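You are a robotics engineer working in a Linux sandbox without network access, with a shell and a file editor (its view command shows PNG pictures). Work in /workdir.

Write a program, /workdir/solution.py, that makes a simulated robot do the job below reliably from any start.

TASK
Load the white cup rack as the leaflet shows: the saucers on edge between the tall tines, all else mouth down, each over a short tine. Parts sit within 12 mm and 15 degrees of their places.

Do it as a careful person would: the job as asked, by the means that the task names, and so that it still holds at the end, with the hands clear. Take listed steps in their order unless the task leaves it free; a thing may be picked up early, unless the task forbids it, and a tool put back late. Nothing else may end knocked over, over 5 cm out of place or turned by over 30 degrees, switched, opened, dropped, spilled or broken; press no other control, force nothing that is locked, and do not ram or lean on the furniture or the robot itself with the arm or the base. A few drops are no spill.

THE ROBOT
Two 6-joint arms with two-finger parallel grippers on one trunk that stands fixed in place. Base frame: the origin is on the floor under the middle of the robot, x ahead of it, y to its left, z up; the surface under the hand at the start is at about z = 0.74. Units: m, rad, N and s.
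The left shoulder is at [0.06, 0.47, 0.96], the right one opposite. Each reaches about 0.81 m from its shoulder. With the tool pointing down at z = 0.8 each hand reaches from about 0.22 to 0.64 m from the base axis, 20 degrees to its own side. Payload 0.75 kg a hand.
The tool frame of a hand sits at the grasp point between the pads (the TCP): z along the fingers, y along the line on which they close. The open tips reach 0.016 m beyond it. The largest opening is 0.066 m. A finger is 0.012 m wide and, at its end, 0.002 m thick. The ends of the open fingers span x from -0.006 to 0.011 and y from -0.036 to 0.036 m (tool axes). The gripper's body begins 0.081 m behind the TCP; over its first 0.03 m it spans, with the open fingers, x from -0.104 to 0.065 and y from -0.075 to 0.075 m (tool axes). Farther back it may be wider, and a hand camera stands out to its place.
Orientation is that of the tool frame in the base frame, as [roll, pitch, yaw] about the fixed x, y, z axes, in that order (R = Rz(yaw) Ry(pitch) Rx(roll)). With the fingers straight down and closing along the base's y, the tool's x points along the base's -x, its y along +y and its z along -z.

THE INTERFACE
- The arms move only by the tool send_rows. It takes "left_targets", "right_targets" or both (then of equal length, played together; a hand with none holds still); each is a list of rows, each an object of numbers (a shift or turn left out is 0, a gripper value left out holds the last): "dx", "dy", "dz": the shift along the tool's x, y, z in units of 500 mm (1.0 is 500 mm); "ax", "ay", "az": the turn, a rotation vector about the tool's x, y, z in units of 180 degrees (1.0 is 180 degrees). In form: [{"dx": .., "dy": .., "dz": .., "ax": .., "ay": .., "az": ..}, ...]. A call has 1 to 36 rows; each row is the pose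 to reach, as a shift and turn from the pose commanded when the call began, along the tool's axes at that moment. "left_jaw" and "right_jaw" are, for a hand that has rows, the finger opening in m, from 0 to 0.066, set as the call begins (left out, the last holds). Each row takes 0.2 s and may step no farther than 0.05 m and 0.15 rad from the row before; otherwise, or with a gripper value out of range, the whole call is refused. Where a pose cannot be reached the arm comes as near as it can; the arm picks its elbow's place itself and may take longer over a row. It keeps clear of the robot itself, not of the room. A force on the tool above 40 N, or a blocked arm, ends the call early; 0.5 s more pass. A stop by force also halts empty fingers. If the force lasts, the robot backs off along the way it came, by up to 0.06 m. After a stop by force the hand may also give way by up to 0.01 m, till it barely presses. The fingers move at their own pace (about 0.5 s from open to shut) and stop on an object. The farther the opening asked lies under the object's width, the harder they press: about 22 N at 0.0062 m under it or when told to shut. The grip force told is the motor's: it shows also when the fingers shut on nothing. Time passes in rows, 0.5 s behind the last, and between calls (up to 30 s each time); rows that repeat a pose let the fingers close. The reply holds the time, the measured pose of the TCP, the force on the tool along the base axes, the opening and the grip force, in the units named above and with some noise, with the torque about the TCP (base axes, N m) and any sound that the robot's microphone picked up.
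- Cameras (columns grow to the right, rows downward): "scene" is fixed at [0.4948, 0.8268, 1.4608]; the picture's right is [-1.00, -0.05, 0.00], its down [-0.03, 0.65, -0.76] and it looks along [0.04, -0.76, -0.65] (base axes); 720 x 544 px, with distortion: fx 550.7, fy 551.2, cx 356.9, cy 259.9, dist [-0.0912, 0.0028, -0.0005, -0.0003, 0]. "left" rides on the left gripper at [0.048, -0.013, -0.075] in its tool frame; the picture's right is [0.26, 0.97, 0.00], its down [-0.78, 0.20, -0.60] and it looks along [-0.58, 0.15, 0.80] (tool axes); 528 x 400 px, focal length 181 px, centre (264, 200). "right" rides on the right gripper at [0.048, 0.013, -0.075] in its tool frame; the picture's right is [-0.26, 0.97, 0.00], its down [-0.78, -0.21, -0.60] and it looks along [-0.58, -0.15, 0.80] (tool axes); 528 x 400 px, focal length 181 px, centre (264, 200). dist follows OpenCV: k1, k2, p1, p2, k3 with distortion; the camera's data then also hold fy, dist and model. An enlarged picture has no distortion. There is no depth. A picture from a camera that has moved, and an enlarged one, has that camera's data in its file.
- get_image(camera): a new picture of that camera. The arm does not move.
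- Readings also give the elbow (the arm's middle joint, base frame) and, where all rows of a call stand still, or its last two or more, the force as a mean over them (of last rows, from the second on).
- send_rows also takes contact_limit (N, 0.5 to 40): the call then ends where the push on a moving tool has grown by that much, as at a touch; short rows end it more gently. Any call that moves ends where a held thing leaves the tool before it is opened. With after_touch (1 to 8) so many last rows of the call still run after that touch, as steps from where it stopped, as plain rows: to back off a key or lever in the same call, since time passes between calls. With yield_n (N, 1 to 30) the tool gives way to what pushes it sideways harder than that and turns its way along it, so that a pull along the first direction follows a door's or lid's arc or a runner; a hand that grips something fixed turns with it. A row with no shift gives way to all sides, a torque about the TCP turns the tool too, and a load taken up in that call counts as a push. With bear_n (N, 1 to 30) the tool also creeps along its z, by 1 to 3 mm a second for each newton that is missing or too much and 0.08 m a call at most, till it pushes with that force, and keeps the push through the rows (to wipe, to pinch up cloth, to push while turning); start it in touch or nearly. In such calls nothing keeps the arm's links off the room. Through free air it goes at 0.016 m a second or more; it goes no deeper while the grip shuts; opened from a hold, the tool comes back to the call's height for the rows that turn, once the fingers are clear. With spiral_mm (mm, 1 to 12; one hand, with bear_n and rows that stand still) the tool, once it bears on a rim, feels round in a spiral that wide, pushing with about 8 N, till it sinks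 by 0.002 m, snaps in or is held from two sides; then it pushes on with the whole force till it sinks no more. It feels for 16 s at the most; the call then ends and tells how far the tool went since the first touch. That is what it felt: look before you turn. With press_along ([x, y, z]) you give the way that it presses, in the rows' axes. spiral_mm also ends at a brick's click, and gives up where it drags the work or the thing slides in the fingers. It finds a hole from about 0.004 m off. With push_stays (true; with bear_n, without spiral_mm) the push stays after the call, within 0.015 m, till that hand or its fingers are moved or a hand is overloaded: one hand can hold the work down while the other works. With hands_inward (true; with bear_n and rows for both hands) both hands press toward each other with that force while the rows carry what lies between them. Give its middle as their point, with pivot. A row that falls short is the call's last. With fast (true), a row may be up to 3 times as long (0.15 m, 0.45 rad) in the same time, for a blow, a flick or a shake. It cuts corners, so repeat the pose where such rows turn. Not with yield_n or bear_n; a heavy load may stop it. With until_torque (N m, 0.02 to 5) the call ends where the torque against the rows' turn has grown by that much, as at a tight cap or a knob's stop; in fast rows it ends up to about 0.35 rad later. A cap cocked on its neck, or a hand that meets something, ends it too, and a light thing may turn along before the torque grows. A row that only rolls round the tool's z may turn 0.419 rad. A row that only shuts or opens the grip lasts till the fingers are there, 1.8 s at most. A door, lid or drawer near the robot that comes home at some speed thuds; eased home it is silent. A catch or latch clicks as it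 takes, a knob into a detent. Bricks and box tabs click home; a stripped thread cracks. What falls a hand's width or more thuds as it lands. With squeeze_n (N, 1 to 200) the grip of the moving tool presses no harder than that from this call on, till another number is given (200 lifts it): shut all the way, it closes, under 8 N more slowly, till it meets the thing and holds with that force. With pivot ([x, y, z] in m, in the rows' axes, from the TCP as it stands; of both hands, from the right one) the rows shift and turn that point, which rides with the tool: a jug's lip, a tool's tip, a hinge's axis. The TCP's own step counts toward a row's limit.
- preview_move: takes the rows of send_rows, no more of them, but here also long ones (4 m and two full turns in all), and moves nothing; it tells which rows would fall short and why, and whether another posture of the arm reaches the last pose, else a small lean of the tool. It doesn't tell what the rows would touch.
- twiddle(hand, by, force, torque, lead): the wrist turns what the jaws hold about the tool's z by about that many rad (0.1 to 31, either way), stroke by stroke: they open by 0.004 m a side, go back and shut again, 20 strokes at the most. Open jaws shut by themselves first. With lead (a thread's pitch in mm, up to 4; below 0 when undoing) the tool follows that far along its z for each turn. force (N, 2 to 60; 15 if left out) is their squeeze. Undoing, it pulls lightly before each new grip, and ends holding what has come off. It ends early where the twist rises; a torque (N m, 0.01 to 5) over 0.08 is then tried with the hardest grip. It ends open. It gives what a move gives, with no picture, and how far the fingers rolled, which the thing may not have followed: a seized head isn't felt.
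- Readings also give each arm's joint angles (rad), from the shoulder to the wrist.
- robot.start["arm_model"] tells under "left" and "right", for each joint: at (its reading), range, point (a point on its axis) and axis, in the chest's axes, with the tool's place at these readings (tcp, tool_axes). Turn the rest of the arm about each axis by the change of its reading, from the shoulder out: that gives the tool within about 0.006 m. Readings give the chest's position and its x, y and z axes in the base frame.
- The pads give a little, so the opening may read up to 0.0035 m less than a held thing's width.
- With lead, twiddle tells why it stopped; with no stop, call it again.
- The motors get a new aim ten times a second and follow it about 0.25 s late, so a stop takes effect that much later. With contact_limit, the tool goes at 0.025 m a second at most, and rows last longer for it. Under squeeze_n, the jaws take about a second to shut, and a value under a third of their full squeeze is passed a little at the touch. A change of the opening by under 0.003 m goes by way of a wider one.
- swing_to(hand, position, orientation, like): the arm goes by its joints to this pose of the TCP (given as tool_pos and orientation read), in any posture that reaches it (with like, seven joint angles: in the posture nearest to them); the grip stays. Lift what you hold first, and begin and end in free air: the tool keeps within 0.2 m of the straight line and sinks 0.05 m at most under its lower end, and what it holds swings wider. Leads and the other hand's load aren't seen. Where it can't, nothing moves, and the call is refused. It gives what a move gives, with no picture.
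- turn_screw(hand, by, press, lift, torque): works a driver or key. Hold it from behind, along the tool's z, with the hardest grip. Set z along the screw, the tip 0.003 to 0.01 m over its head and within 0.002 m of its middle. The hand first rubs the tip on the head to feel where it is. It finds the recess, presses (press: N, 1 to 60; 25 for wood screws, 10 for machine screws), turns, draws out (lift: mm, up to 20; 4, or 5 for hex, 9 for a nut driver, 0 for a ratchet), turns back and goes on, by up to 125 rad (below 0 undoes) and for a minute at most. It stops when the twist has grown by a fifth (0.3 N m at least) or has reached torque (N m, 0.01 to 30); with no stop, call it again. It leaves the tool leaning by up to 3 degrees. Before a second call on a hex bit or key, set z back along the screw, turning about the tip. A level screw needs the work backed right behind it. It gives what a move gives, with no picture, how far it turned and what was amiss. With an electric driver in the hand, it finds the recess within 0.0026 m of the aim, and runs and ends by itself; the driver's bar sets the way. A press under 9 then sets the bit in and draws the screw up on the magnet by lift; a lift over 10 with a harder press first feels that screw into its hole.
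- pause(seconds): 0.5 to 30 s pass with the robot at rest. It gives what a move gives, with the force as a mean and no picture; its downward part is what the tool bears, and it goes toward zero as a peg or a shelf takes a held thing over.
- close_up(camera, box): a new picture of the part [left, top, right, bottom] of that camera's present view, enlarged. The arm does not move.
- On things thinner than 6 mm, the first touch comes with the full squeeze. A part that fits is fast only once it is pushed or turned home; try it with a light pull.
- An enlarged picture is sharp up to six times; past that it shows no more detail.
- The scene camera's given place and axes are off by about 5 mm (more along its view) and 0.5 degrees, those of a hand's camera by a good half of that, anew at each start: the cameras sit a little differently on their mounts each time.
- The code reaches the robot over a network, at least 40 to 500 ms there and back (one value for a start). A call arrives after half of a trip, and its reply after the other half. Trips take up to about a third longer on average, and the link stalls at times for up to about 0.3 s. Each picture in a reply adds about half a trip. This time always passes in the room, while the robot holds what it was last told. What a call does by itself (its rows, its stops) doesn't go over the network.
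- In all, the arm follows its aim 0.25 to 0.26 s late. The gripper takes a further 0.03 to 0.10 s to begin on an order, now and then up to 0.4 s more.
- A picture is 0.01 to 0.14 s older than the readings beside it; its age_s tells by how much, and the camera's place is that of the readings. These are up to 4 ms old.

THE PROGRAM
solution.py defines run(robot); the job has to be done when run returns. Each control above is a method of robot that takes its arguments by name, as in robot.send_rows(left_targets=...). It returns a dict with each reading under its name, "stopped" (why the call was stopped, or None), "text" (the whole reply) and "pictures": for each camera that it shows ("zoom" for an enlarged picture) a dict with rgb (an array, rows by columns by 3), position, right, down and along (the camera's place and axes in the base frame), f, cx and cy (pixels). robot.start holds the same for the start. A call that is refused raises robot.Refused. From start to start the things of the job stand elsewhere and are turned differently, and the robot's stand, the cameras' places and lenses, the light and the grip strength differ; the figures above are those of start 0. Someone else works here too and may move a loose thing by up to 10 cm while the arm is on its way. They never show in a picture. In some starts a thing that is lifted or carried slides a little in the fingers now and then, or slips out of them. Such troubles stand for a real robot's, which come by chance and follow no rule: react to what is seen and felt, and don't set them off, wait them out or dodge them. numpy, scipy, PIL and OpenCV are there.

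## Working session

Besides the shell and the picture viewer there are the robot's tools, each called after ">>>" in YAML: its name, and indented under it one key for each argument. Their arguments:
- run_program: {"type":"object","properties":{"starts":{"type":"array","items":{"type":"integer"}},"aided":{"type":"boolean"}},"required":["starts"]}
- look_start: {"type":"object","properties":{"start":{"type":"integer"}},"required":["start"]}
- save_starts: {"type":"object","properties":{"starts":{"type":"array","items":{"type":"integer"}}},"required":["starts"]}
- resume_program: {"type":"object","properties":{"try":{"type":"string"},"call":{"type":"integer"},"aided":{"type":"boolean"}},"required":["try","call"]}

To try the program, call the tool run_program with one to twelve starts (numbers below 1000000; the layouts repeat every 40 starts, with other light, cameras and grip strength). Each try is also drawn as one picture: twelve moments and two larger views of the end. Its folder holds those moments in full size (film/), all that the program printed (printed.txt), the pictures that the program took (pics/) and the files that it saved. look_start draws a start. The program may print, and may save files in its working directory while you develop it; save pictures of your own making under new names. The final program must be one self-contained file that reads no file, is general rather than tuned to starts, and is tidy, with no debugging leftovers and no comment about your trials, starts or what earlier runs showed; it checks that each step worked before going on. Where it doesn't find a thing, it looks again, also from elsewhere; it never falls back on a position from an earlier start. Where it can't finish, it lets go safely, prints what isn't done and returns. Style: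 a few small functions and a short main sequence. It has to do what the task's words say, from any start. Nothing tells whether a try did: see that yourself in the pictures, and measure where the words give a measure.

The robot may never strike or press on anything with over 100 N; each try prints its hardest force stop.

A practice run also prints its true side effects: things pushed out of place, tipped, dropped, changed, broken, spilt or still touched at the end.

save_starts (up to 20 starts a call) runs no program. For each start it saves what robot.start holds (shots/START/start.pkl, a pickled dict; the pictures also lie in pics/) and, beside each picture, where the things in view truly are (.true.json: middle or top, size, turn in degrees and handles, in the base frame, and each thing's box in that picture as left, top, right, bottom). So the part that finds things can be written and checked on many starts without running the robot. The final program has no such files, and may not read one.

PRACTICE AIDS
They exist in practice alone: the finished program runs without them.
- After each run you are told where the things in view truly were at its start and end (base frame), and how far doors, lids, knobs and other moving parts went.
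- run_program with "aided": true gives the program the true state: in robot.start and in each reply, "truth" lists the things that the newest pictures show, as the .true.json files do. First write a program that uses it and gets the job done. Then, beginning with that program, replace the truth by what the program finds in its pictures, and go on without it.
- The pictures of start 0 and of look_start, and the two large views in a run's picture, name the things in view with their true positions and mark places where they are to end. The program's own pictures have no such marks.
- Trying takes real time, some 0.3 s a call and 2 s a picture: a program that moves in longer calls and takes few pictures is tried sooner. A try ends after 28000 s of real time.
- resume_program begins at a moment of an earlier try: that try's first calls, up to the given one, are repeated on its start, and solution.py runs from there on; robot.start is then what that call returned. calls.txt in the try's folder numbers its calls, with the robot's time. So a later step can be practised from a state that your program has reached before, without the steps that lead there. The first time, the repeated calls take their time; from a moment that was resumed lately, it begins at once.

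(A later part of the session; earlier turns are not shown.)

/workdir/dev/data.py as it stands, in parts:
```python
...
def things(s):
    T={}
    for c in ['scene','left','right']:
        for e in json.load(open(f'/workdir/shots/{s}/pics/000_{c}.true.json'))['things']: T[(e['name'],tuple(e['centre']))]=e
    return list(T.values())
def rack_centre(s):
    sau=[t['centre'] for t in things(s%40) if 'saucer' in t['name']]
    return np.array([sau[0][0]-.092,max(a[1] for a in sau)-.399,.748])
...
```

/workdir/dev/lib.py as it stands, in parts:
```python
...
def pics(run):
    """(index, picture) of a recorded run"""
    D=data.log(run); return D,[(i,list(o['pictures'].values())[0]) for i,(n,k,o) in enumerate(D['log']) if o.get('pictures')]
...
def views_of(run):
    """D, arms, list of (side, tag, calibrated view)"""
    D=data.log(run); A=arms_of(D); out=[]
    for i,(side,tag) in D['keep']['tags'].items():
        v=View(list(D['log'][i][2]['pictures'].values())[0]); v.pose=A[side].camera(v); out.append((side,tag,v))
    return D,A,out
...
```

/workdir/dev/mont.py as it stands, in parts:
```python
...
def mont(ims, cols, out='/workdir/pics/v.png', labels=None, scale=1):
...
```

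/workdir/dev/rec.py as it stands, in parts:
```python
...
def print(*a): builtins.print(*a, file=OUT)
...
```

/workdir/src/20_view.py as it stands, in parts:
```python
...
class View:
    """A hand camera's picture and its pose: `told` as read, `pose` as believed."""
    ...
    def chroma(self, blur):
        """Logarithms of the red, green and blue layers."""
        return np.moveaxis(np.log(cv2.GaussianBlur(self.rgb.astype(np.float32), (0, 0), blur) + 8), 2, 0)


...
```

```bash
cd /workdir; cat dev/e6.py dev/e7.py dev/data.py dev/mont.py; cat layouts.txt | head -60; ls start0/pics; python3 -c "
import json;d=json.load(open('shots/0/pics/000_scene.true.json'));print(json.dumps(d)[:3000])"
```

```text
@recorded
def run(robot):
    (L, R), rack, truth = restore(robot, '009_start1')
    c = true_at([t for t in truth if t['name'] == 'espresso cup'][1])
    G = frame(c + .019 * Z, -Z, X + Y); G = shifted(G, -.0025 * G[:3, 0])
    sw(L, back(G, .16)); go(L, back(G, .05), 'pre'); go(L, G, 'at', step=.012)
    L.jaw(0, 5)
    L.line(back(G, .17))
    # station
    y = unit([.35, 1, 0]); S = frame([.42, .1, .98], -Z, y)
    sw(L, S); L.settle(S); o = apply(L.pose, [.0025, 0, .019])
    H = frame(o + .010 * Z, y, np.cross(y, Z))
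    if not R.reaches(H): H = frame(o + .010 * Z, y, -np.cross(y, Z))
    H = shifted(H, -.0025 * H[:3, 0]); print(R.solve(H), H[:3, 0])
    sw(R, back(H, .1)); go(R, back(H, .06), 'hpre')
    go(R, H, 'h', step=.012)
    R.jaw(0, 5); L.jaw(OPEN); L.line(back(S, .07), step=.015); tell(robot, R, 'espresso cup', 'h alone', L)
    print('holder rest', diff(H, R.pose))
    H2 = frame(o - .010 * Z, y, -H[:3, 1]); H2 = shifted(H2, -.0025 * H2[:3, 0]); print(R.solve(H2))
    for d in (.0, .03, .06, .1, .14):
        L.line(shifted(back(S, .07), d * y)) ; R.line(back(H, .08))
        try: sw(R, back(H2, .08)); print('swing ok at', d); break
        except Trouble as e: print(d, e)
    go(R, H2, 'h2'); tell(robot, R, 'espresso cup', 'rolled'); L.look()
    o = apply(R.pose, [.0025, 0, 0]) + .010 * Z
    S = frame(o + .012 * Z, -Z, y); S = shifted(S, -.0025 * S[:3, 0])
    L.line(back(S, .08)); go(L, back(S, .04), 'p pre'); go(L, S, 'p', step=.012); tell(robot, L, 'espresso cup', 'p open'); L.jaw(0, 5); tell(robot, L, 'espresso cup', 'p shut')
    R.jaw(OPEN); R.line(back(H2, .1), step=.015); tell(robot, L, 'espresso cup', 'p alone', R); park(R)
    place = apply(rack, [-.033, .1415, .008 + .027 + .012 + .002])
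    G = frame(place, -Z, X + Y); G = shifted(G, -.0025 * G[:3, 0])
    sw(L, back(G, .15)); go(L, back(G, .06), 'over'); tell(robot, L, 'espresso cup', 'over'); go(L, G, 'down', step=.01); tell(robot, L, 'espresso cup', 'down')
    L.jaw(OPEN); L.line(back(G, .15), step=.02); tell(robot, L, 'espresso cup', 'placed')
    # saucer
    c = true_at([t for t in truth if 'saucer' in t['name']][3])
    z = unit([.5, 0, -.866]); G = frame(c - .047 * z - .004 * Y, z, Y); G = shifted(G, -.0025 * G[:3, 0])
    L.jaw(.024); sw(L, shifted(back(G, .05), .1 * Z)); go(L, back(G, .05), 'pre'); tell(robot, L, 'saucer', 'pre'); go(L, G, 'at', step=.01); tell(robot, L, 'saucer', 'open')
    L.jaw(0, 5); tell(robot, L, 'saucer', 'shut'); print(diff(G, L.pose), L.reply['left_force'])
    L.line(shifted(G, .04 * Z), step=.01); tell(robot, L, 'saucer', 'half'); L.line(shifted(G, .14 * Z), step=.02); tell(robot, L, 'saucer', 'lifted')
    sw(L, frame([.42, .1, 1.02], z, Y)); sw(R, frame([.42, -.12, .99], Y, X)); tell(robot, L, 'saucer', 'shown', R)
@recorded
def run(robot):
    arms = L, R = Arm(robot, 'left'), Arm(robot, 'right')
    for a in arms: park(a)
    t = time.time(); rack = calibrate(arms); keep_cal(arms, rack)
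    print('time', time.time() - t, robot.t, robot.n, rack[:3, 3], turn_of(rack[:3, :3]))
    for a in arms: print(np.degrees(a.offset).round(2), diff(np.eye(4), inverse(a.told_mount) @ a.mount))
    KEEP['tags'] = tags = {}; seen = {}
    def snap(a, tag, box=None):
        v = a.look(box); tags[robot.n - 1] = (a.side, tag)
        for t in robot.truth: seen[(t['name'], tuple(t['centre']))] = t
        return v
    for a in arms:
        for x, y, z, tilt in ((.36, .5, 1.08, 0), (.52, .5, 1.05, 20), (.5, .25, 1.05, 20), (.36, .25, 1.08, 0)):
            sw(a, frame([x, a.sign * y, z], turn(-np.radians(tilt) * Y) @ -Z, Y)); snap(a, 'survey')
        things = [t for t in seen.values() if t['name'] == 'shot glass'] if a is R else []
        for name in (('egg cup',) if a is R else ('espresso cup', 'espresso saucer')):
            things += [t for t in seen.values() if t['name'] == name][:1]
        for t in things:
            c = np.array(t['centre']); T = gazes(a, c, (.24, .3), (35, 45, 55, 65, 75), .93)
            T = T[T[:, 0, 3] < np.where(np.abs(T[:, 1, 3] - rack[1, 3]) < .3, rack[0, 3] + .12, 9)]
            q = a.solve(T); cost = np.abs(q[:, 5]) + .3 * np.abs(q[:, 3]) + 10 * length(T[:, :3, 3] - c)
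            first = cost.argmin(); ang = angle(T[:, :3, 2], T[first, :3, 2])
            for i in (first, (cost + 10 * np.abs(ang - .6)).argmin()):
                up = a.joints.copy(); up[1] -= .12; up2 = q[i].copy(); up2[1] -= .12
                a.swing(up, up2, q[i]); v = a.look() if 0 else None
                cam = a.pose @ a.mount; l = apply(inverse(cam), c); u = np.array([264, 200]) + 180.8 * l[:2] / l[2]
                u = np.clip(u, [88, 67], [440, 333]); snap(a, t['name'], np.r_[u - [88, 66.67], u + [88, 66.67]].tolist())
        up = a.joints.copy(); up[1] -= .15; a.swing(up); park(a)
    KEEP['seen'] = list(seen.values())
    print([(n, o['stopped']) for n, k, o in LOG if o['stopped']], robot.t, robot.n)
import json, pickle, numpy as np
def things(s):
    T={}
    for c in ['scene','left','right']:
        for e in json.load(open(f'/workdir/shots/{s}/pics/000_{c}.true.json'))['things']: T[(e['name'],tuple(e['centre']))]=e
    return list(T.values())
def rack_centre(s):
    sau=[t['centre'] for t in things(s%40) if 'saucer' in t['name']]
    return np.array([sau[0][0]-.092,max(a[1] for a in sau)-.399,.748])
def start(s): return pickle.load(open(f'/workdir/shots/{s}/start.pkl','rb'))
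def log(run): return pickle.load(open(f'/workdir/runs/{run}/log.pkl','rb'))
import sys, pickle, cv2, numpy as np
def mont(ims, cols, out='/workdir/pics/v.png', labels=None, scale=1):
    h=max(i.shape[0] for i in ims); w=max(i.shape[1] for i in ims); rows=-(-len(ims)//cols)
    M=np.zeros((rows*h,cols*w,3),np.uint8)
    for k,i in enumerate(ims):
        i=np.ascontiguousarray(i[...,::-1] if i.ndim==3 else np.dstack([i]*3)).copy()
        cv2.putText(i,str(labels[k] if labels else k),(4,18),0,.6,(0,0,255),2)
        M[k//cols*h:k//cols*h+i.shape[0],k%cols*w:k%cols*w+i.shape[1]]=i
    if scale!=1: M=cv2.resize(M,None,fx=scale,fy=scale,interpolation=cv2.INTER_AREA if scale<1 else cv2.INTER_CUBIC)
    cv2.imwrite(out,M)
if __name__=='__main__':
    L=pickle.load(open(sys.argv[1]+'/log.pkl','rb'))['log']
    idx=[int(a) for a in sys.argv[3:]]
    mont([L[i]['pic']['rgb'] for i in idx],int(sys.argv[2]),labels=idx)
0 cam [0.4948 0.8268 1.4608] 551 sh [0.06, 0.47, 0.0] [0.0, 0.0001, 0.9599] 16
    gg cup (488,-230,770) (488,-322,770) (406,-230,770) (406,-322,770)
    so cup (505,430,775) (505,335,775) (413,430,775) (393,352,775)
    saucer (620,449,808) (620,403,808) (620,357,808) (620,311,808)
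     glass (657,-191,778) (779,-284,760 T85) (573,-225,778) (629,-446,770)
1 cam [0.1539 0.4821 1.6806] 477 sh [0.06, 0.47, 0.0] [-0.0, 0.0, 0.9601] 16
    gg cup (388,-280,770) (388,-372,770) (307,-263,770) (316,-366,770)
    so cup (405,380,775) (405,285,775) (313,380,775) (313,285,775)
    saucer (520,399,808) (520,353,808) (520,307,808) (520,261,808)
     glass (604,-433,778) (498,-509,760 T84) (567,-246,778) (701,-287,770)
2 cam [-0.1723  0.6417  1.6924] 691 sh [0.06, 0.47, 0.0] [0.0001, 0.0, 0.9599] 16
    gg cup (488,-380,770) (478,-465,770) (424,-379,770) (406,-472,770)
    so cup (505,280,775) (505,185,775) (413,280,775) (413,185,775)
    saucer (620,299,808) (620,253,808) (620,207,808) (620,161,808)
     glass (781,-527,760 T84) (624,-395,778) (436,-601,770) (586,-502,778)
3 cam [0.3937 0.5044 1.6735] 477 sh [0.06, 0.47, 0.0] [0.0001, 0.0, 0.9599] 16
    gg cup (488,-330,770) (488,-422,770) (393,-328,770) (413,-413,770)
    so cup (505,330,775) (505,235,775) (413,330,775) (413,235,775)
    saucer (620,349,808) (620,303,808) (620,257,808) (620,211,808)
     glass (675,-431,778) (480,-549,760 T84) (674,-544,770) (562,-465,778)
4 cam [0.0892 0.5998 1.6312] 514 sh [0.06, 0.47, 0.0] [-0.0, 0.0, 0.9598] 16
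    gg cup (379,-238,770) (388,-322,770) (306,-230,770) (293,-317,770)
    so cup (405,430,775) (405,335,775) (313,430,775) (313,335,775)
    saucer (520,449,808) (520,403,808) (520,357,808) (520,311,808)
     glass (530,-316,778) (672,-205,770) (670,-377,770) (285,-421,770)
5 cam [0.0826 0.6191 1.6456] 542 sh [0.06, 0.47, 0.0] [-0.0002, 0.0, 0.9599] 16
    gg cup (502,-234,770) (495,-311,770) (407,-214,770) (406,-322,770)
    so cup (505,430,775) (505,335,775) (413,430,775) (418,342,775)
    saucer (620,449,808) (620,403,808) (620,357,808) (620,311,808)
     glass (691,-288,778) (346,-446,760 T84) (555,-381,778) (715,-458,760 T84)
6 cam [-0.0521  0.2258  1.6574] 535 sh [0.06, 0.47, 0.0] [0.0001, 0.0, 0.9599] 16
    gg cup (458,-317,770) (438,-422,770) (356,-330,770) (356,-422,770)
    so cup (445,345,775) (434,222,775) (363,330,775) (363,235,775)
    saucer (570,349,808) (570,303,808) (570,257,808) (570,211,808)
     glass (583,-393,778) (531,-551,760 T84) (371,-528,770) (735,-403,770)
7 cam [-0.7386  1.62    1.6422] 691 sh [0.06, 0.47, 0.0] [0.0001, -0.0001, 0.9601] 16
    gg cup (388,-330,770) (396,-439,770) (306,-330,770) (306,-422,770)
    so cup (405,330,775) (405,235,775) (313,330,775) (329,232,775)
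    saucer (520,349,808) (520,303,808) (520,257,808) (520,211,808)
     glass (503,-302,778) (716,-429,770) (453,-534,760 T84) (296,-530,770)
8 cam [0.0685 0.6545 1.9698] 691 sh [0.06, 0.47, 0.0] [-0.0001, -0.0002, 0.9601] 16
    gg cup (388,-330,770) (388,-422,770) (306,-330,770) (306,-422,770)
    so cup (405,330,775) (405,235,775) (328,343,775) (303,250,775)
    saucer (520,349,808) (520,303,808) (520,257,808) (520,211,808)
     glass (569,-382,778) (466,-303,778) (523,-556,759 T84) (646,-304,770)
9 cam [-0.0847  0.9129  1.7128] 691 sh [0.06, 0.47, 0.0] [-0.0, 0.0, 0.96] 16
    gg cup (388,-280,770) (388,-372,770) (306,-280,770) (306,-372,770)
    so cup (405,380,775) (405,285,775) (311,399,775) (313,285,775)
    saucer (520,399,808) (520,353,808) (520,307,808) (520,261,808)
     glass (656,-36,760 T85) (287,-512,760 T84) (504,-308,778) (498,-466,770)
10 cam [ 0.0361 -0.4268  1.6828] 535 sh [0.06, 0.47, 0.0] [-0.0001, -0.0, 0.9601] 16
    gg cup (505,-261,770) (488,-372,770) (422,-260,770) (406,-372,770)
    so cup (505,380,775) (505,285,775) (419,397,775) (413,285,775)
    saucer (620,399,808) (620,353,808) (620,307,808) (620,261,808)
     glass (694,-340,778) (663,-476,770) (777,-292,770) (628,-246,778)
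11 cam [-0.1453  0.8089  1.7011] 691 sh [0.06, 0.47, 0.0] [0.0001, 0.0001, 0.9599] 16
    gg cup (438,-280,770) (438,-372,770) (356,-280,770) (345,-379,770)
    so cup (455,380,775) (443,278,775) (363,380,775) (353,275,775)
    saucer (570,399,808) (570,353,808) (570,307,808) (570,261,808)
     glass (635,-249,778) (446,-501,760 T85) (769,-300,770) (527,-305,778)
000_left.json
000_left.png
000_right.json
000_right.png
000_scene.json
000_scene.png
{"time_s": 0.0, "things": [{"name": "espresso saucer", "centre": [0.62, 0.449, 0.808], "size": [0.115, 0.115, 0.014], "yaw": -90.0, "tilt": 89, "foot_top_z": [0.75, 0.865], "box": [233, 427, 320, 474]}, {"name": "espresso saucer", "centre": [0.62, 0.403, 0.808], "size": [0.115, 0.115, 0.014], "yaw": -90.0, "tilt": 89, "foot_top_z": [0.75, 0.865], "box": [240, 397, 324, 440]}, {"name": "espresso saucer", "centre": [0.62, 0.357, 0.808], "size": [0.115, 0.115, 0.014], "yaw": -90.0, "tilt": 89, "foot_top_z": [0.75, 0.865], "box": [247, 369, 327, 411]}, {"name": "espresso saucer", "centre": [0.62, 0.311, 0.808], "size": [0.115, 0.115, 0.014], "yaw": -90.0, "tilt": 89, "foot_top_z": [0.75, 0.865], "box": [253, 344, 330, 385]}, {"name": "espresso cup", "centre": [0.505, 0.43, 0.775], "size": [0.055, 0.055, 0.054], "yaw": -90.0, "tilt": 0, "foot_top_z": [0.748, 0.802], "box": [344, 432, 386, 484]}, {"name": "espresso cup", "centre": [0.505, 0.335, 0.775], "size": [0.055, 0.055, 0.054], "yaw": -90.0, "tilt": 0, "foot_top_z": [0.748, 0.802], "box": [349, 376, 387, 424]}, {"name": "espresso cup", "centre": [0.413, 0.43, 0.775], "size": [0.055, 0.055, 0.054], "yaw": -90.0, "tilt": 0, "foot_top_z": [0.748, 0.802], "box": [413, 435, 455, 486]}, {"name": "espresso cup", "centre": [0.393, 0.352, 0.775], "size": [0.055, 0.055, 0.054], "yaw": 76.0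, "tilt": 0, "foot_top_z": [0.748, 0.802], "box": [425, 388, 466, 438]}, {"name": "shot glass", "centre": [0.657, -0.191, 0.778], "size": [0.046, 0.046, 0.06], "yaw": 22.0, "tilt": 0, "foot_top_z": [0.748, 0.808], "box": [296, 183, 317, 213]}, {"name": "shot glass", "centre": [0.779, -0.284, 0.76], "size": [0.046, 0.046, 0.06], "yaw": 104.0, "tilt": 85, "foot_top_z": [0.725, 0.795], "box": [249, 172, 274, 190]}, {"name": "shot glass", "centre": [0.573, -0.225, 0.778], "size": [0.046, 0.046, 0.06], "yaw": -90.0, "tilt": 0, "foot_top_z": [0.748, 0.808], "box": [336, 175, 356, 205]}, {"name": "shot glass", "centre": [0.629, -0.446, 0.77], "size": [0.046, 0.046, 0.06], "yaw": 159.0, "tilt": 0, "foot_top_z": [0.74, 0.8], "box": [321, 132, 339, 160]}, {"name": "egg cup", "centre": [0.488, -0.23, 0.77], "size": [0.047, 0.047, 0.044], "yaw": -90.0, "tilt": 0, "foot_top_z": [0.748, 0.792], "box": [373, 180, 395, 206]}, {"name": "egg cup", "centre": [0.488, -0.322, 0.77], "size": [0.047, 0.047, 0.044], "yaw": -90.0, "tilt": 0, "foot_top_z": [0.748, 0.792], "box": [375, 160, 394, 182]}, {"name": "egg cup", "centre": [0.406, -0.23, 0.77], "size": [0.047, 0.047, 0.044], "yaw": -90.0, "tilt": 0, "foot_top_z": [0.748, 0.792], "box": [410, 182, 431, 207]}, {"name": "egg cup", "centre": [0.406, -0.322, 0.77], "size": [0.047, 0.047, 0.044], "yaw": -90.0, "tilt": 0, "foot_top_z": [0.748, 0.792], "box": [409, 161, 429, 184]}]}
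```

View /workdir/start0/pics/000_scene.png

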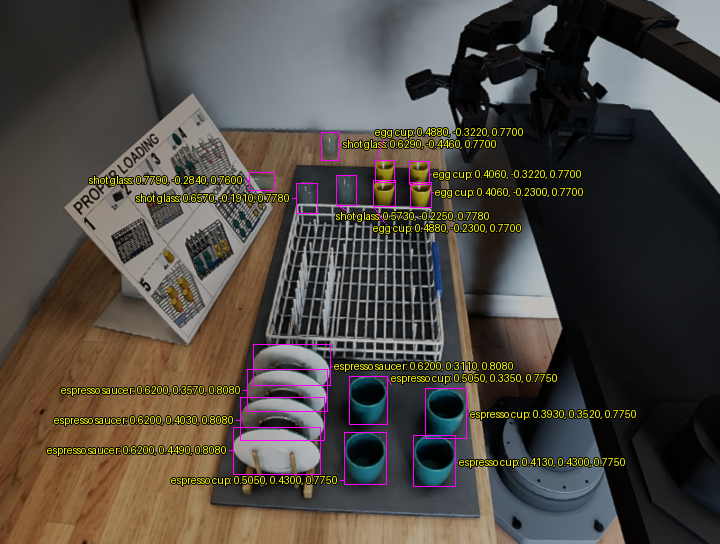

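```bash
cd /workdir; cat > dev/t14.py <<'E'
from lib import *
for s in range(40):
    T=data.things(s); c=data.rack_centre(s)
    g=[t for t in T if t['name']=='shot glass']
    print(s,(c[:2]*1000).round().astype(int),' '.join('(%d,%d%s)'%(*((np.array(t['centre'])-c)[:2]*1000),' L' if t['tilt']>30 else '') for t in g), 'r',' '.join('%.2f'%np.hypot(t['centre'][0]-.06,t['centre'][1]+.47) for t in g), [sum(t['name']==n for t in T) for n in ('espresso saucer','espresso cup','egg cup')], [(t['name'],t['tilt']) for t in T if t['name'] in('espresso cup','egg cup') and t['tilt']>3])
E
export OMP_NUM_THREADS=1 OPENBLAS_NUM_THREADS=1; cd dev; python3 t14.py
```

```text
0 [528  50] (129,-241) (251,-333 L) (44,-275) (100,-496) r 0.66 0.74 0.57 0.57 [4, 4, 4] []
1 [428   0] (175,-433) (69,-509 L) (138,-246) (272,-287) r 0.55 0.44 0.55 0.67 [4, 4, 4] []
2 [ 528 -100] (253,-427 L) (95,-295) (-92,-500) (57,-401) r 0.72 0.57 0.40 0.53 [4, 4, 4] []
3 [528 -50] (147,-380) (-48,-499 L) (146,-494) (34,-415) r 0.62 0.43 0.62 0.50 [4, 4, 4] []
4 [428  50] (101,-366) (244,-255) (242,-427) (-143,-471) r 0.49 0.67 0.62 0.23 [4, 4, 4] []
5 [528  50] (162,-337) (-182,-496 L) (27,-431) (186,-508 L) r 0.66 0.29 0.50 0.66 [4, 4, 4] []
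6 [478 -50] (104,-343) (53,-501 L) (-106,-478) (257,-353) r 0.53 0.48 0.32 0.68 [4, 4, 4] []
7 [428 -50] (74,-251) (287,-378) (24,-484 L) (-132,-480) r 0.47 0.66 0.40 0.24 [4, 4, 4] []
8 [428 -50] (140,-331) (37,-252) (94,-506 L) (217,-253) r 0.52 0.44 0.47 0.61 [4, 4, 4] []
9 [428   0] (227,-36 L) (-141,-512 L) (75,-308) (69,-466) r 0.74 0.23 0.47 0.44 [4, 4, 4] []
10 [528   0] (165,-340) (135,-476) (249,-292) (99,-246) r 0.65 0.60 0.74 0.61 [4, 4, 4] []
11 [478   0] (157,-249) (-31,-501 L) (291,-300) (49,-305) r 0.62 0.39 0.73 0.50 [4, 4, 4] []
12 [478 -50] (111,-248) (8,-501 L) (285,-238) (134,-429) r 0.56 0.43 0.73 0.55 [4, 4, 4] []
13 [478 -50] (247,-336 L) (48,-338) (242,-460 L) (59,-275) r 0.67 0.47 0.66 0.50 [4, 4, 4] []
14 [ 528 -100] (106,-239) (-59,-430) (145,-504 L) (106,-313) r 0.59 0.41 0.63 0.58 [4, 4, 4] []
15 [528 -50] (248,-256 L) (226,-439) (125,-385) (-79,-482) r 0.73 0.70 0.59 0.39 [4, 4, 4] []
16 [428   0] (164,-492) (259,-258) (51,-416) (127,-347) r 0.53 0.66 0.42 0.51 [4, 4, 4] []
17 [528 -50] (255,-311) (36,-319) (87,-501 L) (-151,-466) r 0.73 0.51 0.56 0.32 [4, 4, 4] []
18 [428  50] (208,-307) (71,-246) (25,-486) (134,-504 L) r 0.62 0.52 0.40 0.50 [4, 4, 4] []
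19 [478  50] (-22,-500) (140,-282) (68,-242) (178,-508 L) r 0.40 0.61 0.56 0.60 [4, 4, 4] []
20 [478  50] (17,-494) (242,-373 L) (107,-349) (259,-248) r 0.44 0.68 0.55 0.73 [4, 4, 4] []
21 [428 -50] (43,-406) (242,-186 L) (125,-485) (249,-259) r 0.41 0.65 0.50 0.64 [4, 4, 4] []
22 [528 -50] (163,-270) (156,-356) (44,-330) (44,-412) r 0.65 0.63 0.52 0.51 [4, 4, 4] []
23 [528 -50] (240,-295) (-35,-511 L) (87,-234) (229,-445) r 0.72 0.44 0.59 0.70 [4, 4, 4] []
24 [578   0] (120,-322) (44,-275) (-49,-468) r 0.66 0.60 0.47 [4, 4, 4] []
25 [478  50] (165,-276) (220,-428) (122,-462) (25,-504 L) r 0.63 0.65 0.54 0.44 [4, 4, 4] []
26 [428  50] (328,-386) (227,-58 L) (264,-290) r 0.71 0.75 0.67 [4, 4, 4] []
27 [478  50] (193,-499 L) (159,-373) (253,-309 L) (-12,-502 L) r 0.61 0.60 0.70 0.41 [4, 4, 4] []
28 [528 -50] (159,-423) (2,-505) (221,-303) (-130,-505 L) r 0.63 0.48 0.70 0.35 [4, 4, 4] []
29 [428 -50] (153,-301) (79,-434) (60,-325) (232,-294) r 0.54 0.45 0.44 0.61 [4, 4, 4] []
30 [478   0] (155,-286) (32,-239) (-101,-478) (-1,-424) r 0.60 0.51 0.32 0.42 [4, 4, 4] []
31 [528 -50] (77,-283) (252,-225 L) (105,-514) (145,-359) r 0.56 0.75 0.58 0.62 [4, 4, 4] []
32 [428 -50] (-62,-494) (246,-333) (225,-90 L) (74,-387) r 0.31 0.62 0.68 0.44 [4, 4, 4] []
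33 [528  50] (249,-373 L) (114,-428) (67,-231) (-127,-479) r 0.73 0.59 0.61 0.34 [4, 4, 4] []
34 [ 478 -100] (29,-364) (-72,-471) (125,-409) (263,-357) r 0.45 0.36 0.54 0.68 [4, 4, 4] []
35 [ 478 -100] (163,-424) (255,-320 L) (239,-191 L) (-3,-508) r 0.58 0.67 0.68 0.44 [4, 4, 4] []
36 [428 -50] (246,-276 L) (-48,-461) (282,-368) (45,-275) r 0.63 0.32 0.65 0.44 [4, 4, 4] []
37 [478  50] (125,-381) (60,-286) (31,-498 L) (132,-502) r 0.56 0.53 0.45 0.55 [4, 4, 4] []
38 [478   0] (246,-290 L) (178,-482 L) (-134,-496 L) (24,-255) r 0.69 0.60 0.28 0.49 [4, 4, 4] []
39 [478   0] (57,-501 L) (142,-291) (114,-358) (-57,-503) r 0.48 0.59 0.54 0.36 [4, 4, 4] []
```

```bash
cd /workdir/dev; export OMP_NUM_THREADS=1 OPENBLAS_NUM_THREADS=1; cat > t15.py <<'E'
from lib import *
D,A,V=views_of('012_start5')
print([(s,t) for s,t,v in V])
mont([v.rgb for s,t,v in V][:12],3,labels=[s+' '+t for s,t,v in V])
E
python3 t15.py
```

```text
[('left', 'survey'), ('left', 'survey'), ('left', 'survey'), ('left', 'survey'), ('left', 'espresso cup'), ('left', 'espresso cup'), ('left', 'espresso saucer'), ('left', 'espresso saucer'), ('right', 'survey'), ('right', 'survey'), ('right', 'survey'), ('right', 'survey'), ('right', 'shot glass'), ('right', 'shot glass'), ('right', 'shot glass'), ('right', 'shot glass'), ('right', 'shot glass'), ('right', 'shot glass'), ('right', 'shot glass'), ('right', 'shot glass'), ('right', 'egg cup'), ('right', 'egg cup')]
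```

View /workdir/pics/v.png

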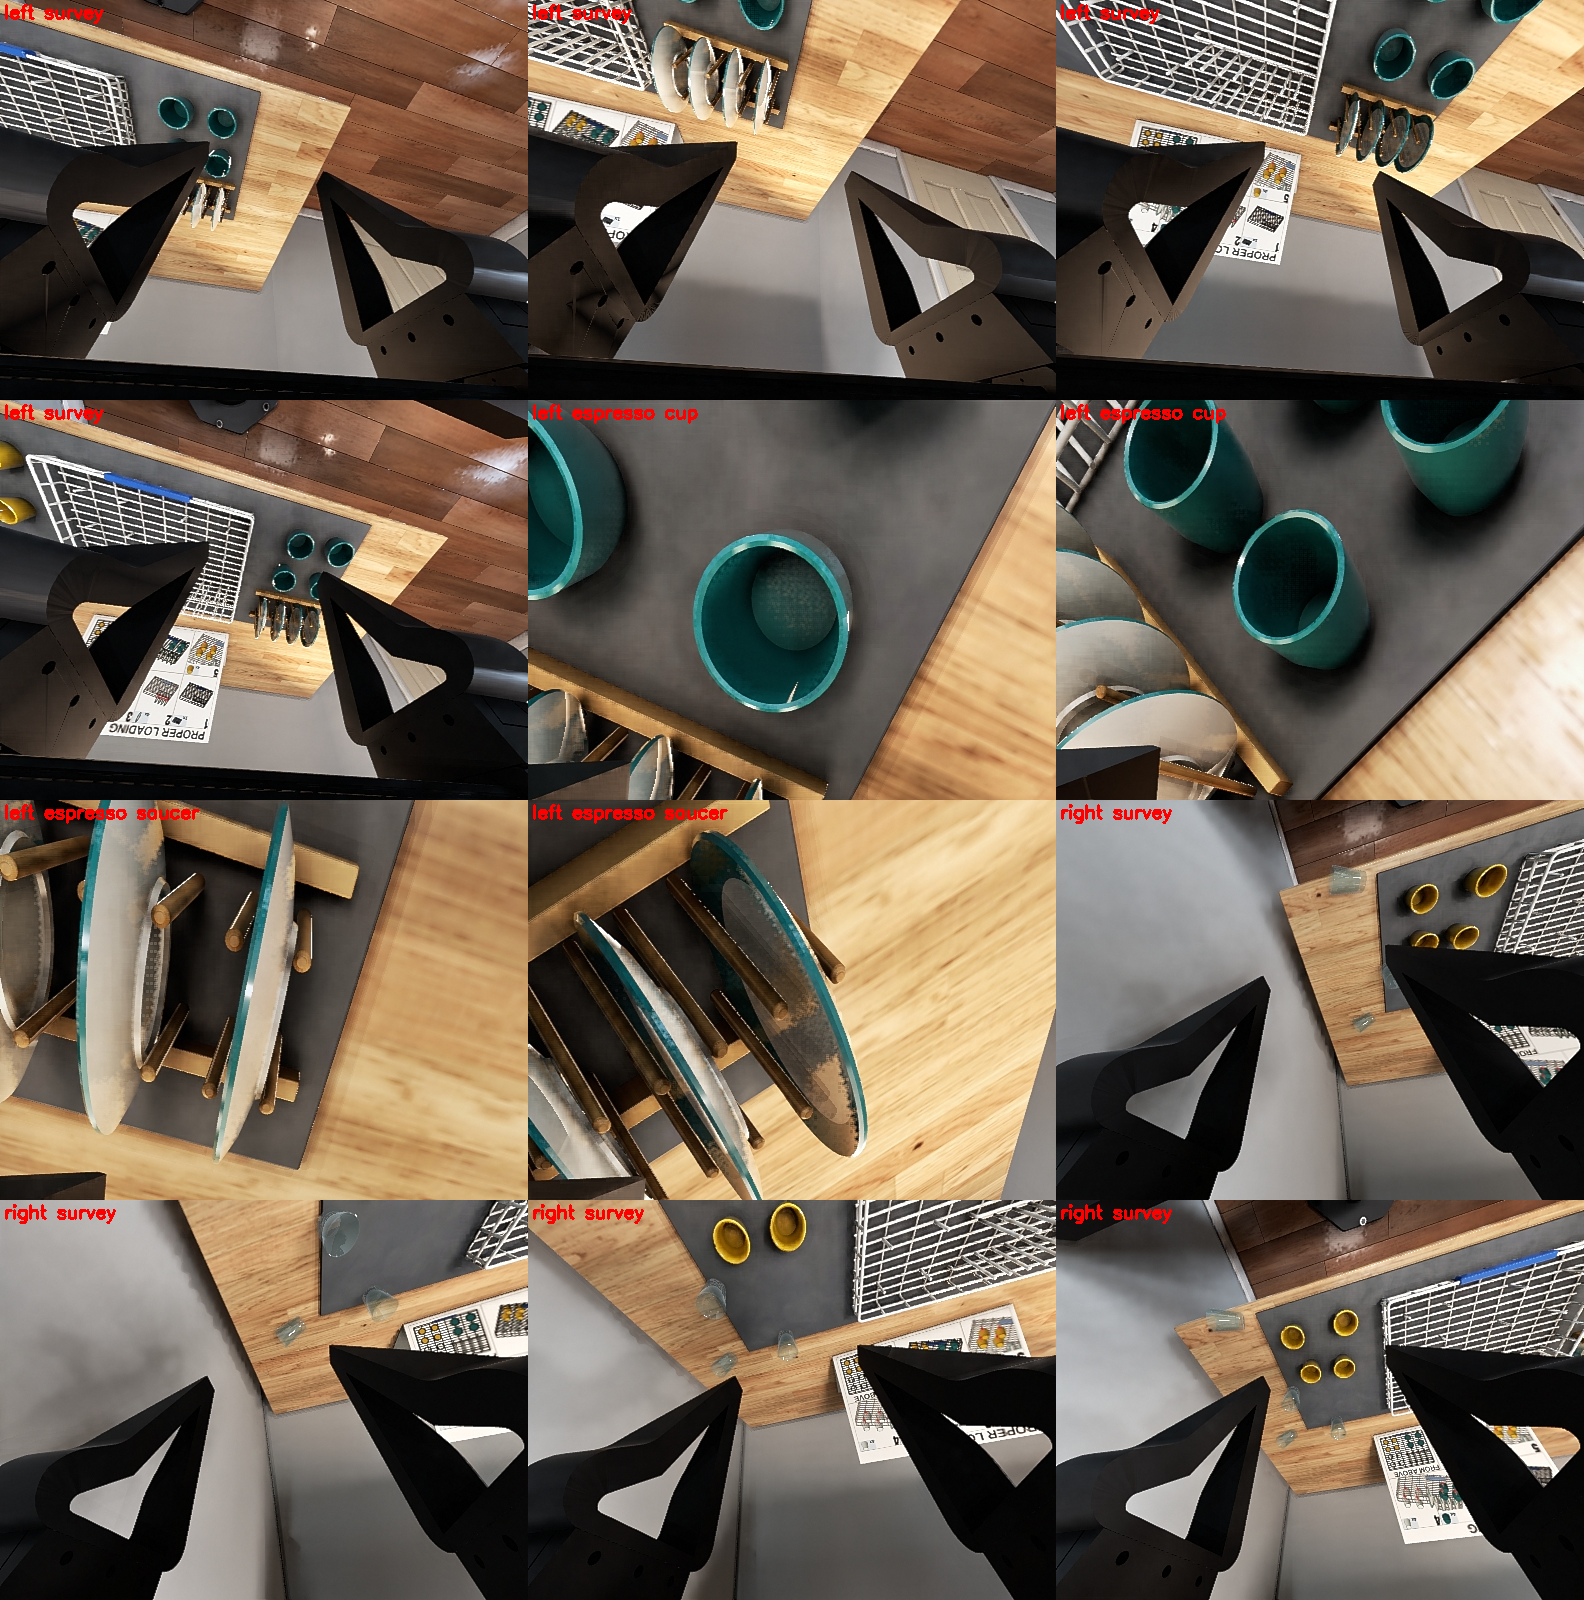

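```bash
cd /workdir/dev; export OMP_NUM_THREADS=1 OPENBLAS_NUM_THREADS=1; cat > t15.py <<'E'
from lib import *
ims=[];lab=[]
for r in ('012_start5','012_start13'):
    D,A,V=views_of(r)
    for s,t,v in V:
        if t in('shot glass',): ims.append(v.rgb); lab.append(r[9:])
D,A,V=views_of('012_start5')
ims=ims[:14]+[v.rgb for s,t,v in V if t=='egg cup']
mont(ims,4,scale=.8)
E
python3 t15.py
```

```text
(no output)
```

View /workdir/pics/v.png

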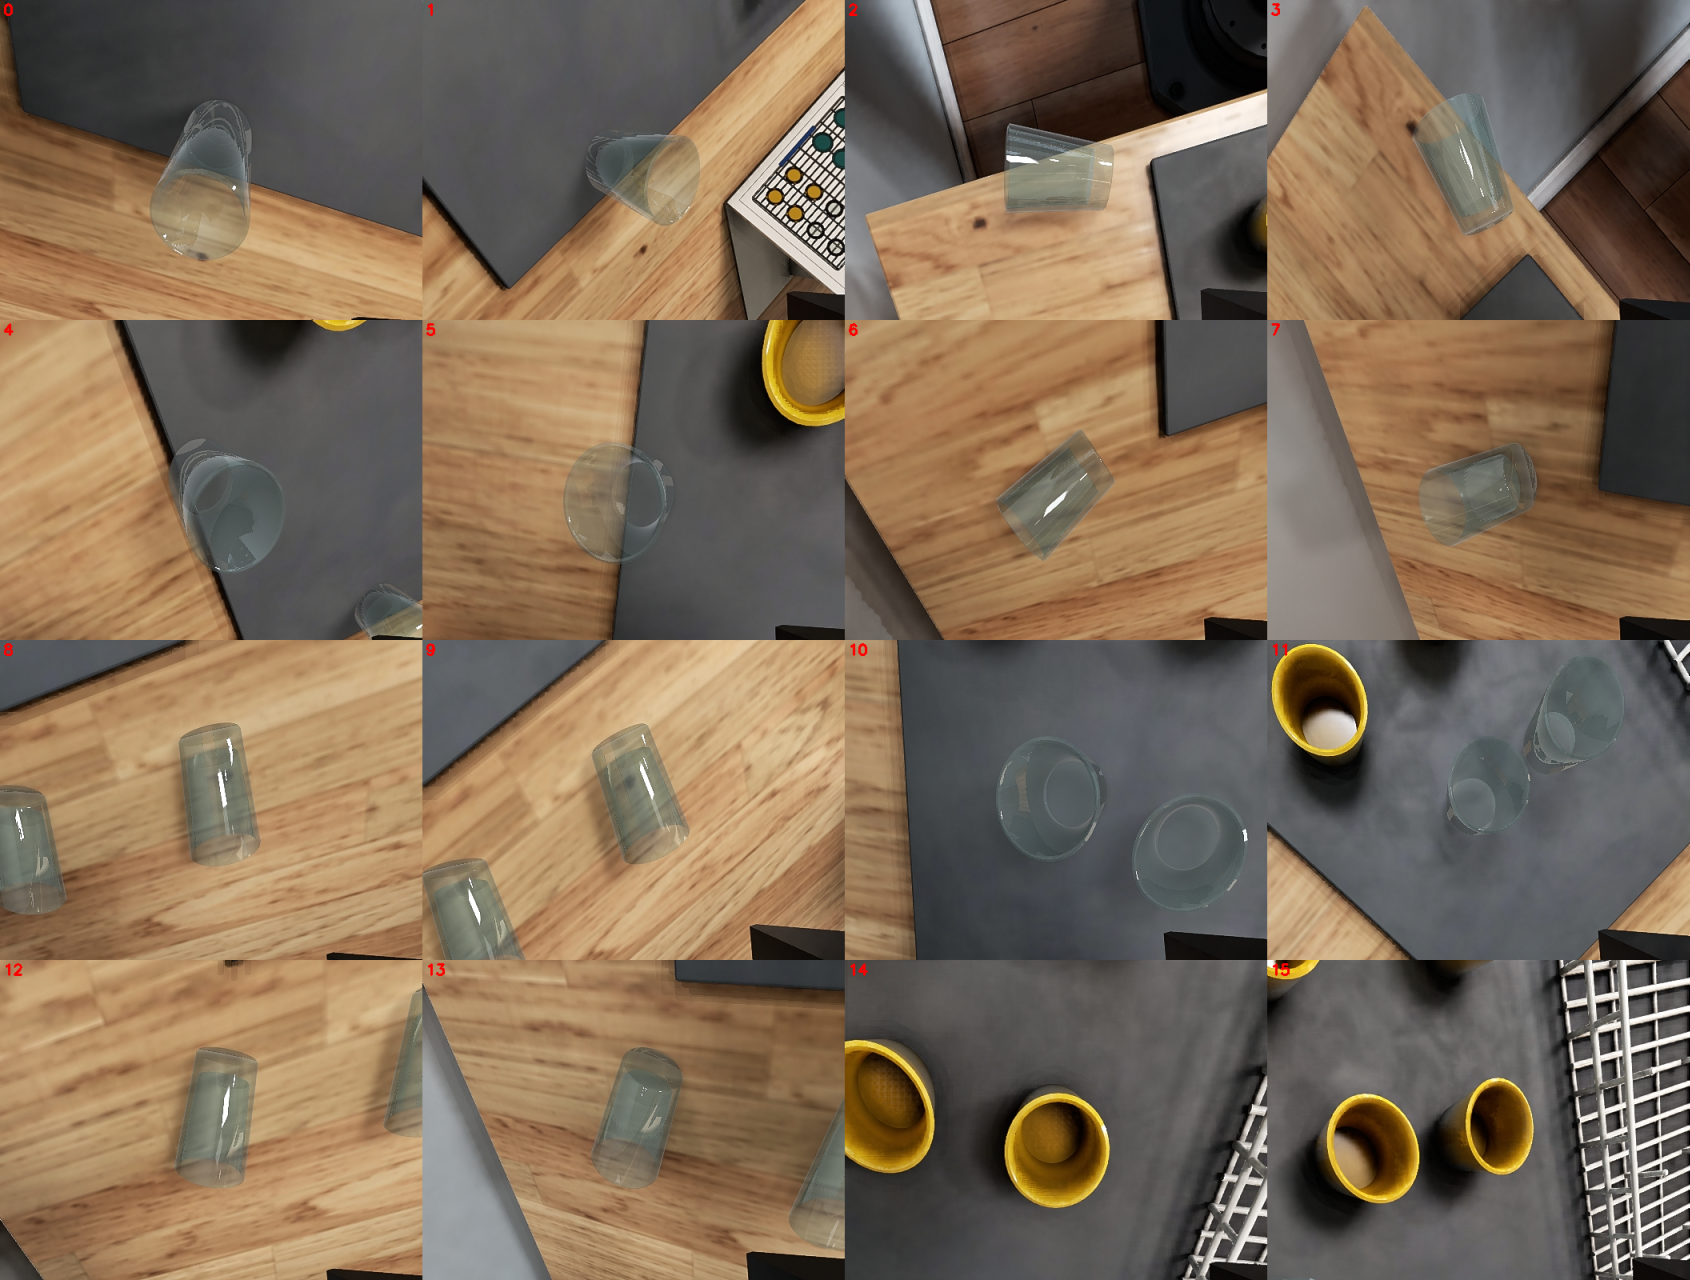

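```bash
cd /workdir/dev; export OMP_NUM_THREADS=1 OPENBLAS_NUM_THREADS=1; cat > t16.py <<'E'
from lib import *
import data
ims=[]
for r in ('010_start1','011_start1'):
    D,P=pics(r); print(r,[i for i,p in P])
    ims+=[p['rgb'] for i,p in P]
mont(ims[:20],5,scale=.65)
E
python3 t16.py
```

```text
010_start1 [10, 12, 14, 19, 24, 25, 27, 30]
011_start1 [20, 35, 36, 44, 46, 50, 54, 59, 62, 69, 74, 76, 78, 80, 83]
```

View /workdir/pics/v.png

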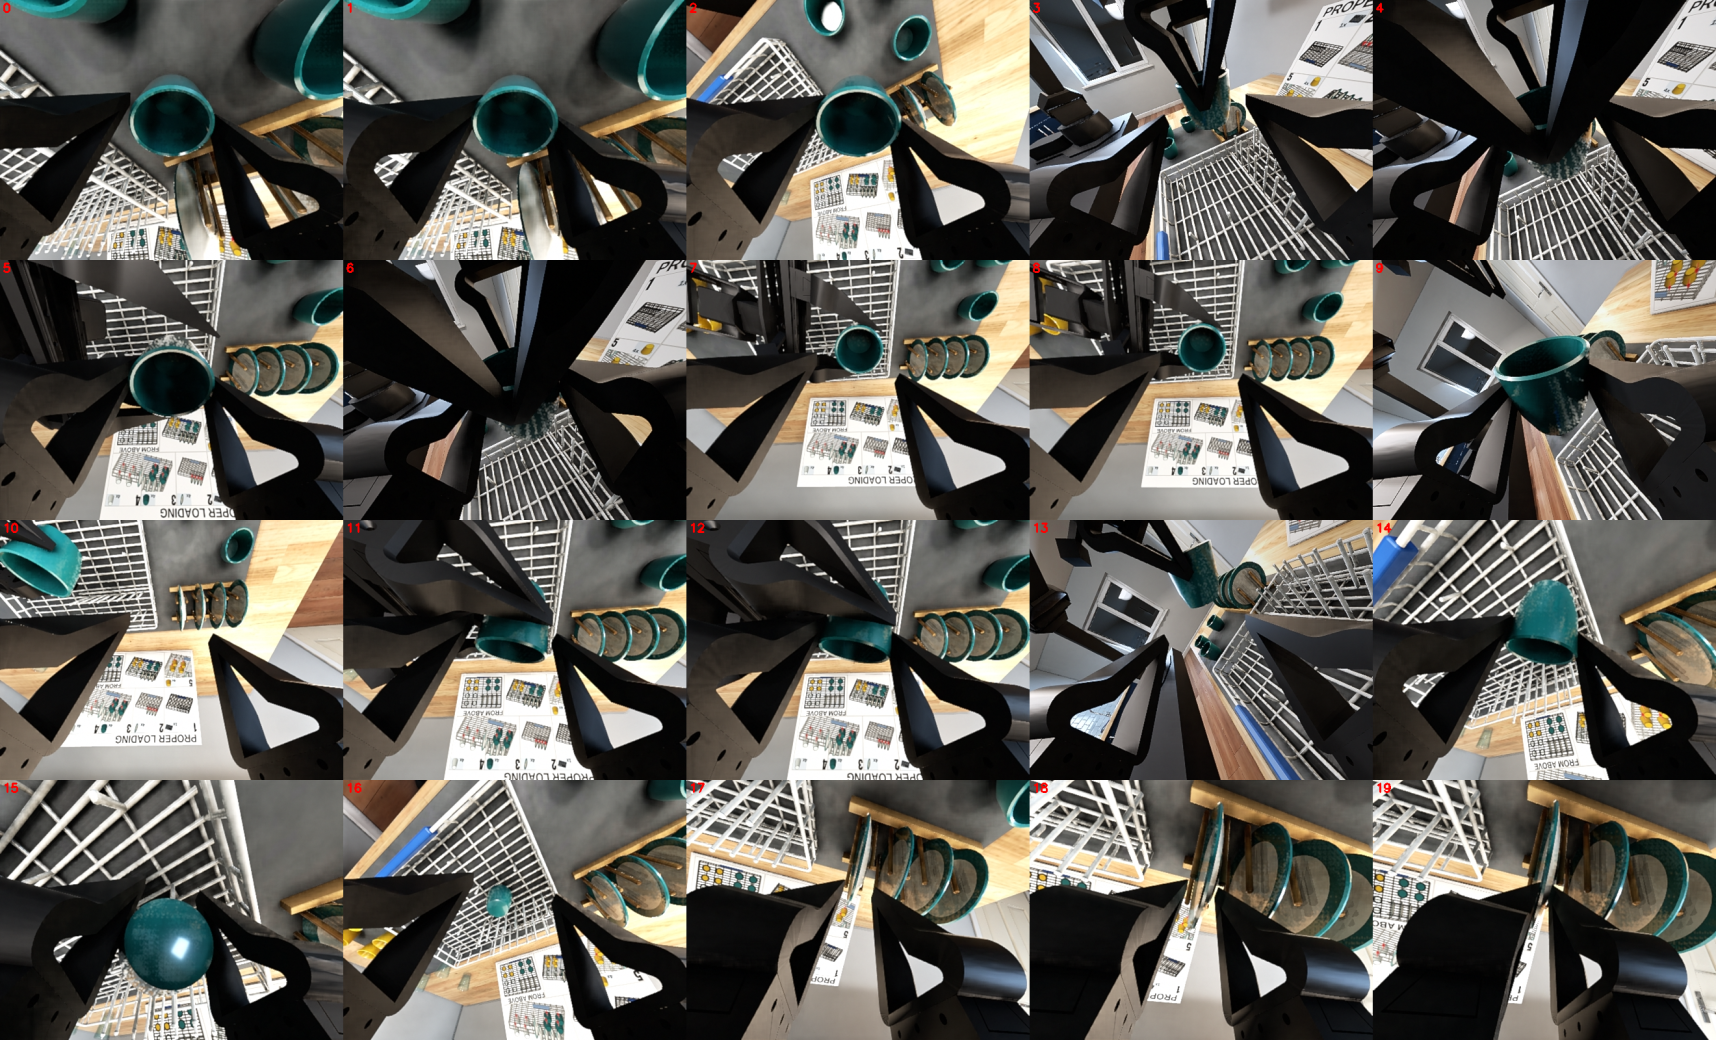

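```bash
cd /workdir/dev; export OMP_NUM_THREADS=1 OPENBLAS_NUM_THREADS=1; cat > t17.py <<'E'
from lib import *
# tint layers on near views
ims=[]
def show(L,lo,hi): return np.clip((L-lo)/(hi-lo)*255,0,255).astype(np.uint8)
D,P=pics('011_start1')
for k in (0,3,5,9):
    v=View(P[k][1]); r,g,b=v.chroma(.7); ims+=[v.rgb,show(.6*g+.4*b-r,-.3,1.2)]
D,A,V=views_of('012_start5')
for k in (4,7):
    v=V[k][2]; r,g,b=v.chroma(.7); ims+=[v.rgb,show(.6*g+.4*b-r,-.3,1.2)]
for k in (12,16,9):
    v=V[k][2]; r,g,b=v.chroma(1); ims+=[v.rgb,show(g-.6*r-.4*b,-.1,.2)]
for k in (21,):
    v=V[k][2]; r,g,b=v.chroma(.7); ims+=[v.rgb,show(.7*g+.3*r-b,0,2)]
mont(ims,4,scale=.8)
E
python3 t17.py
```

```text
(no output)
```

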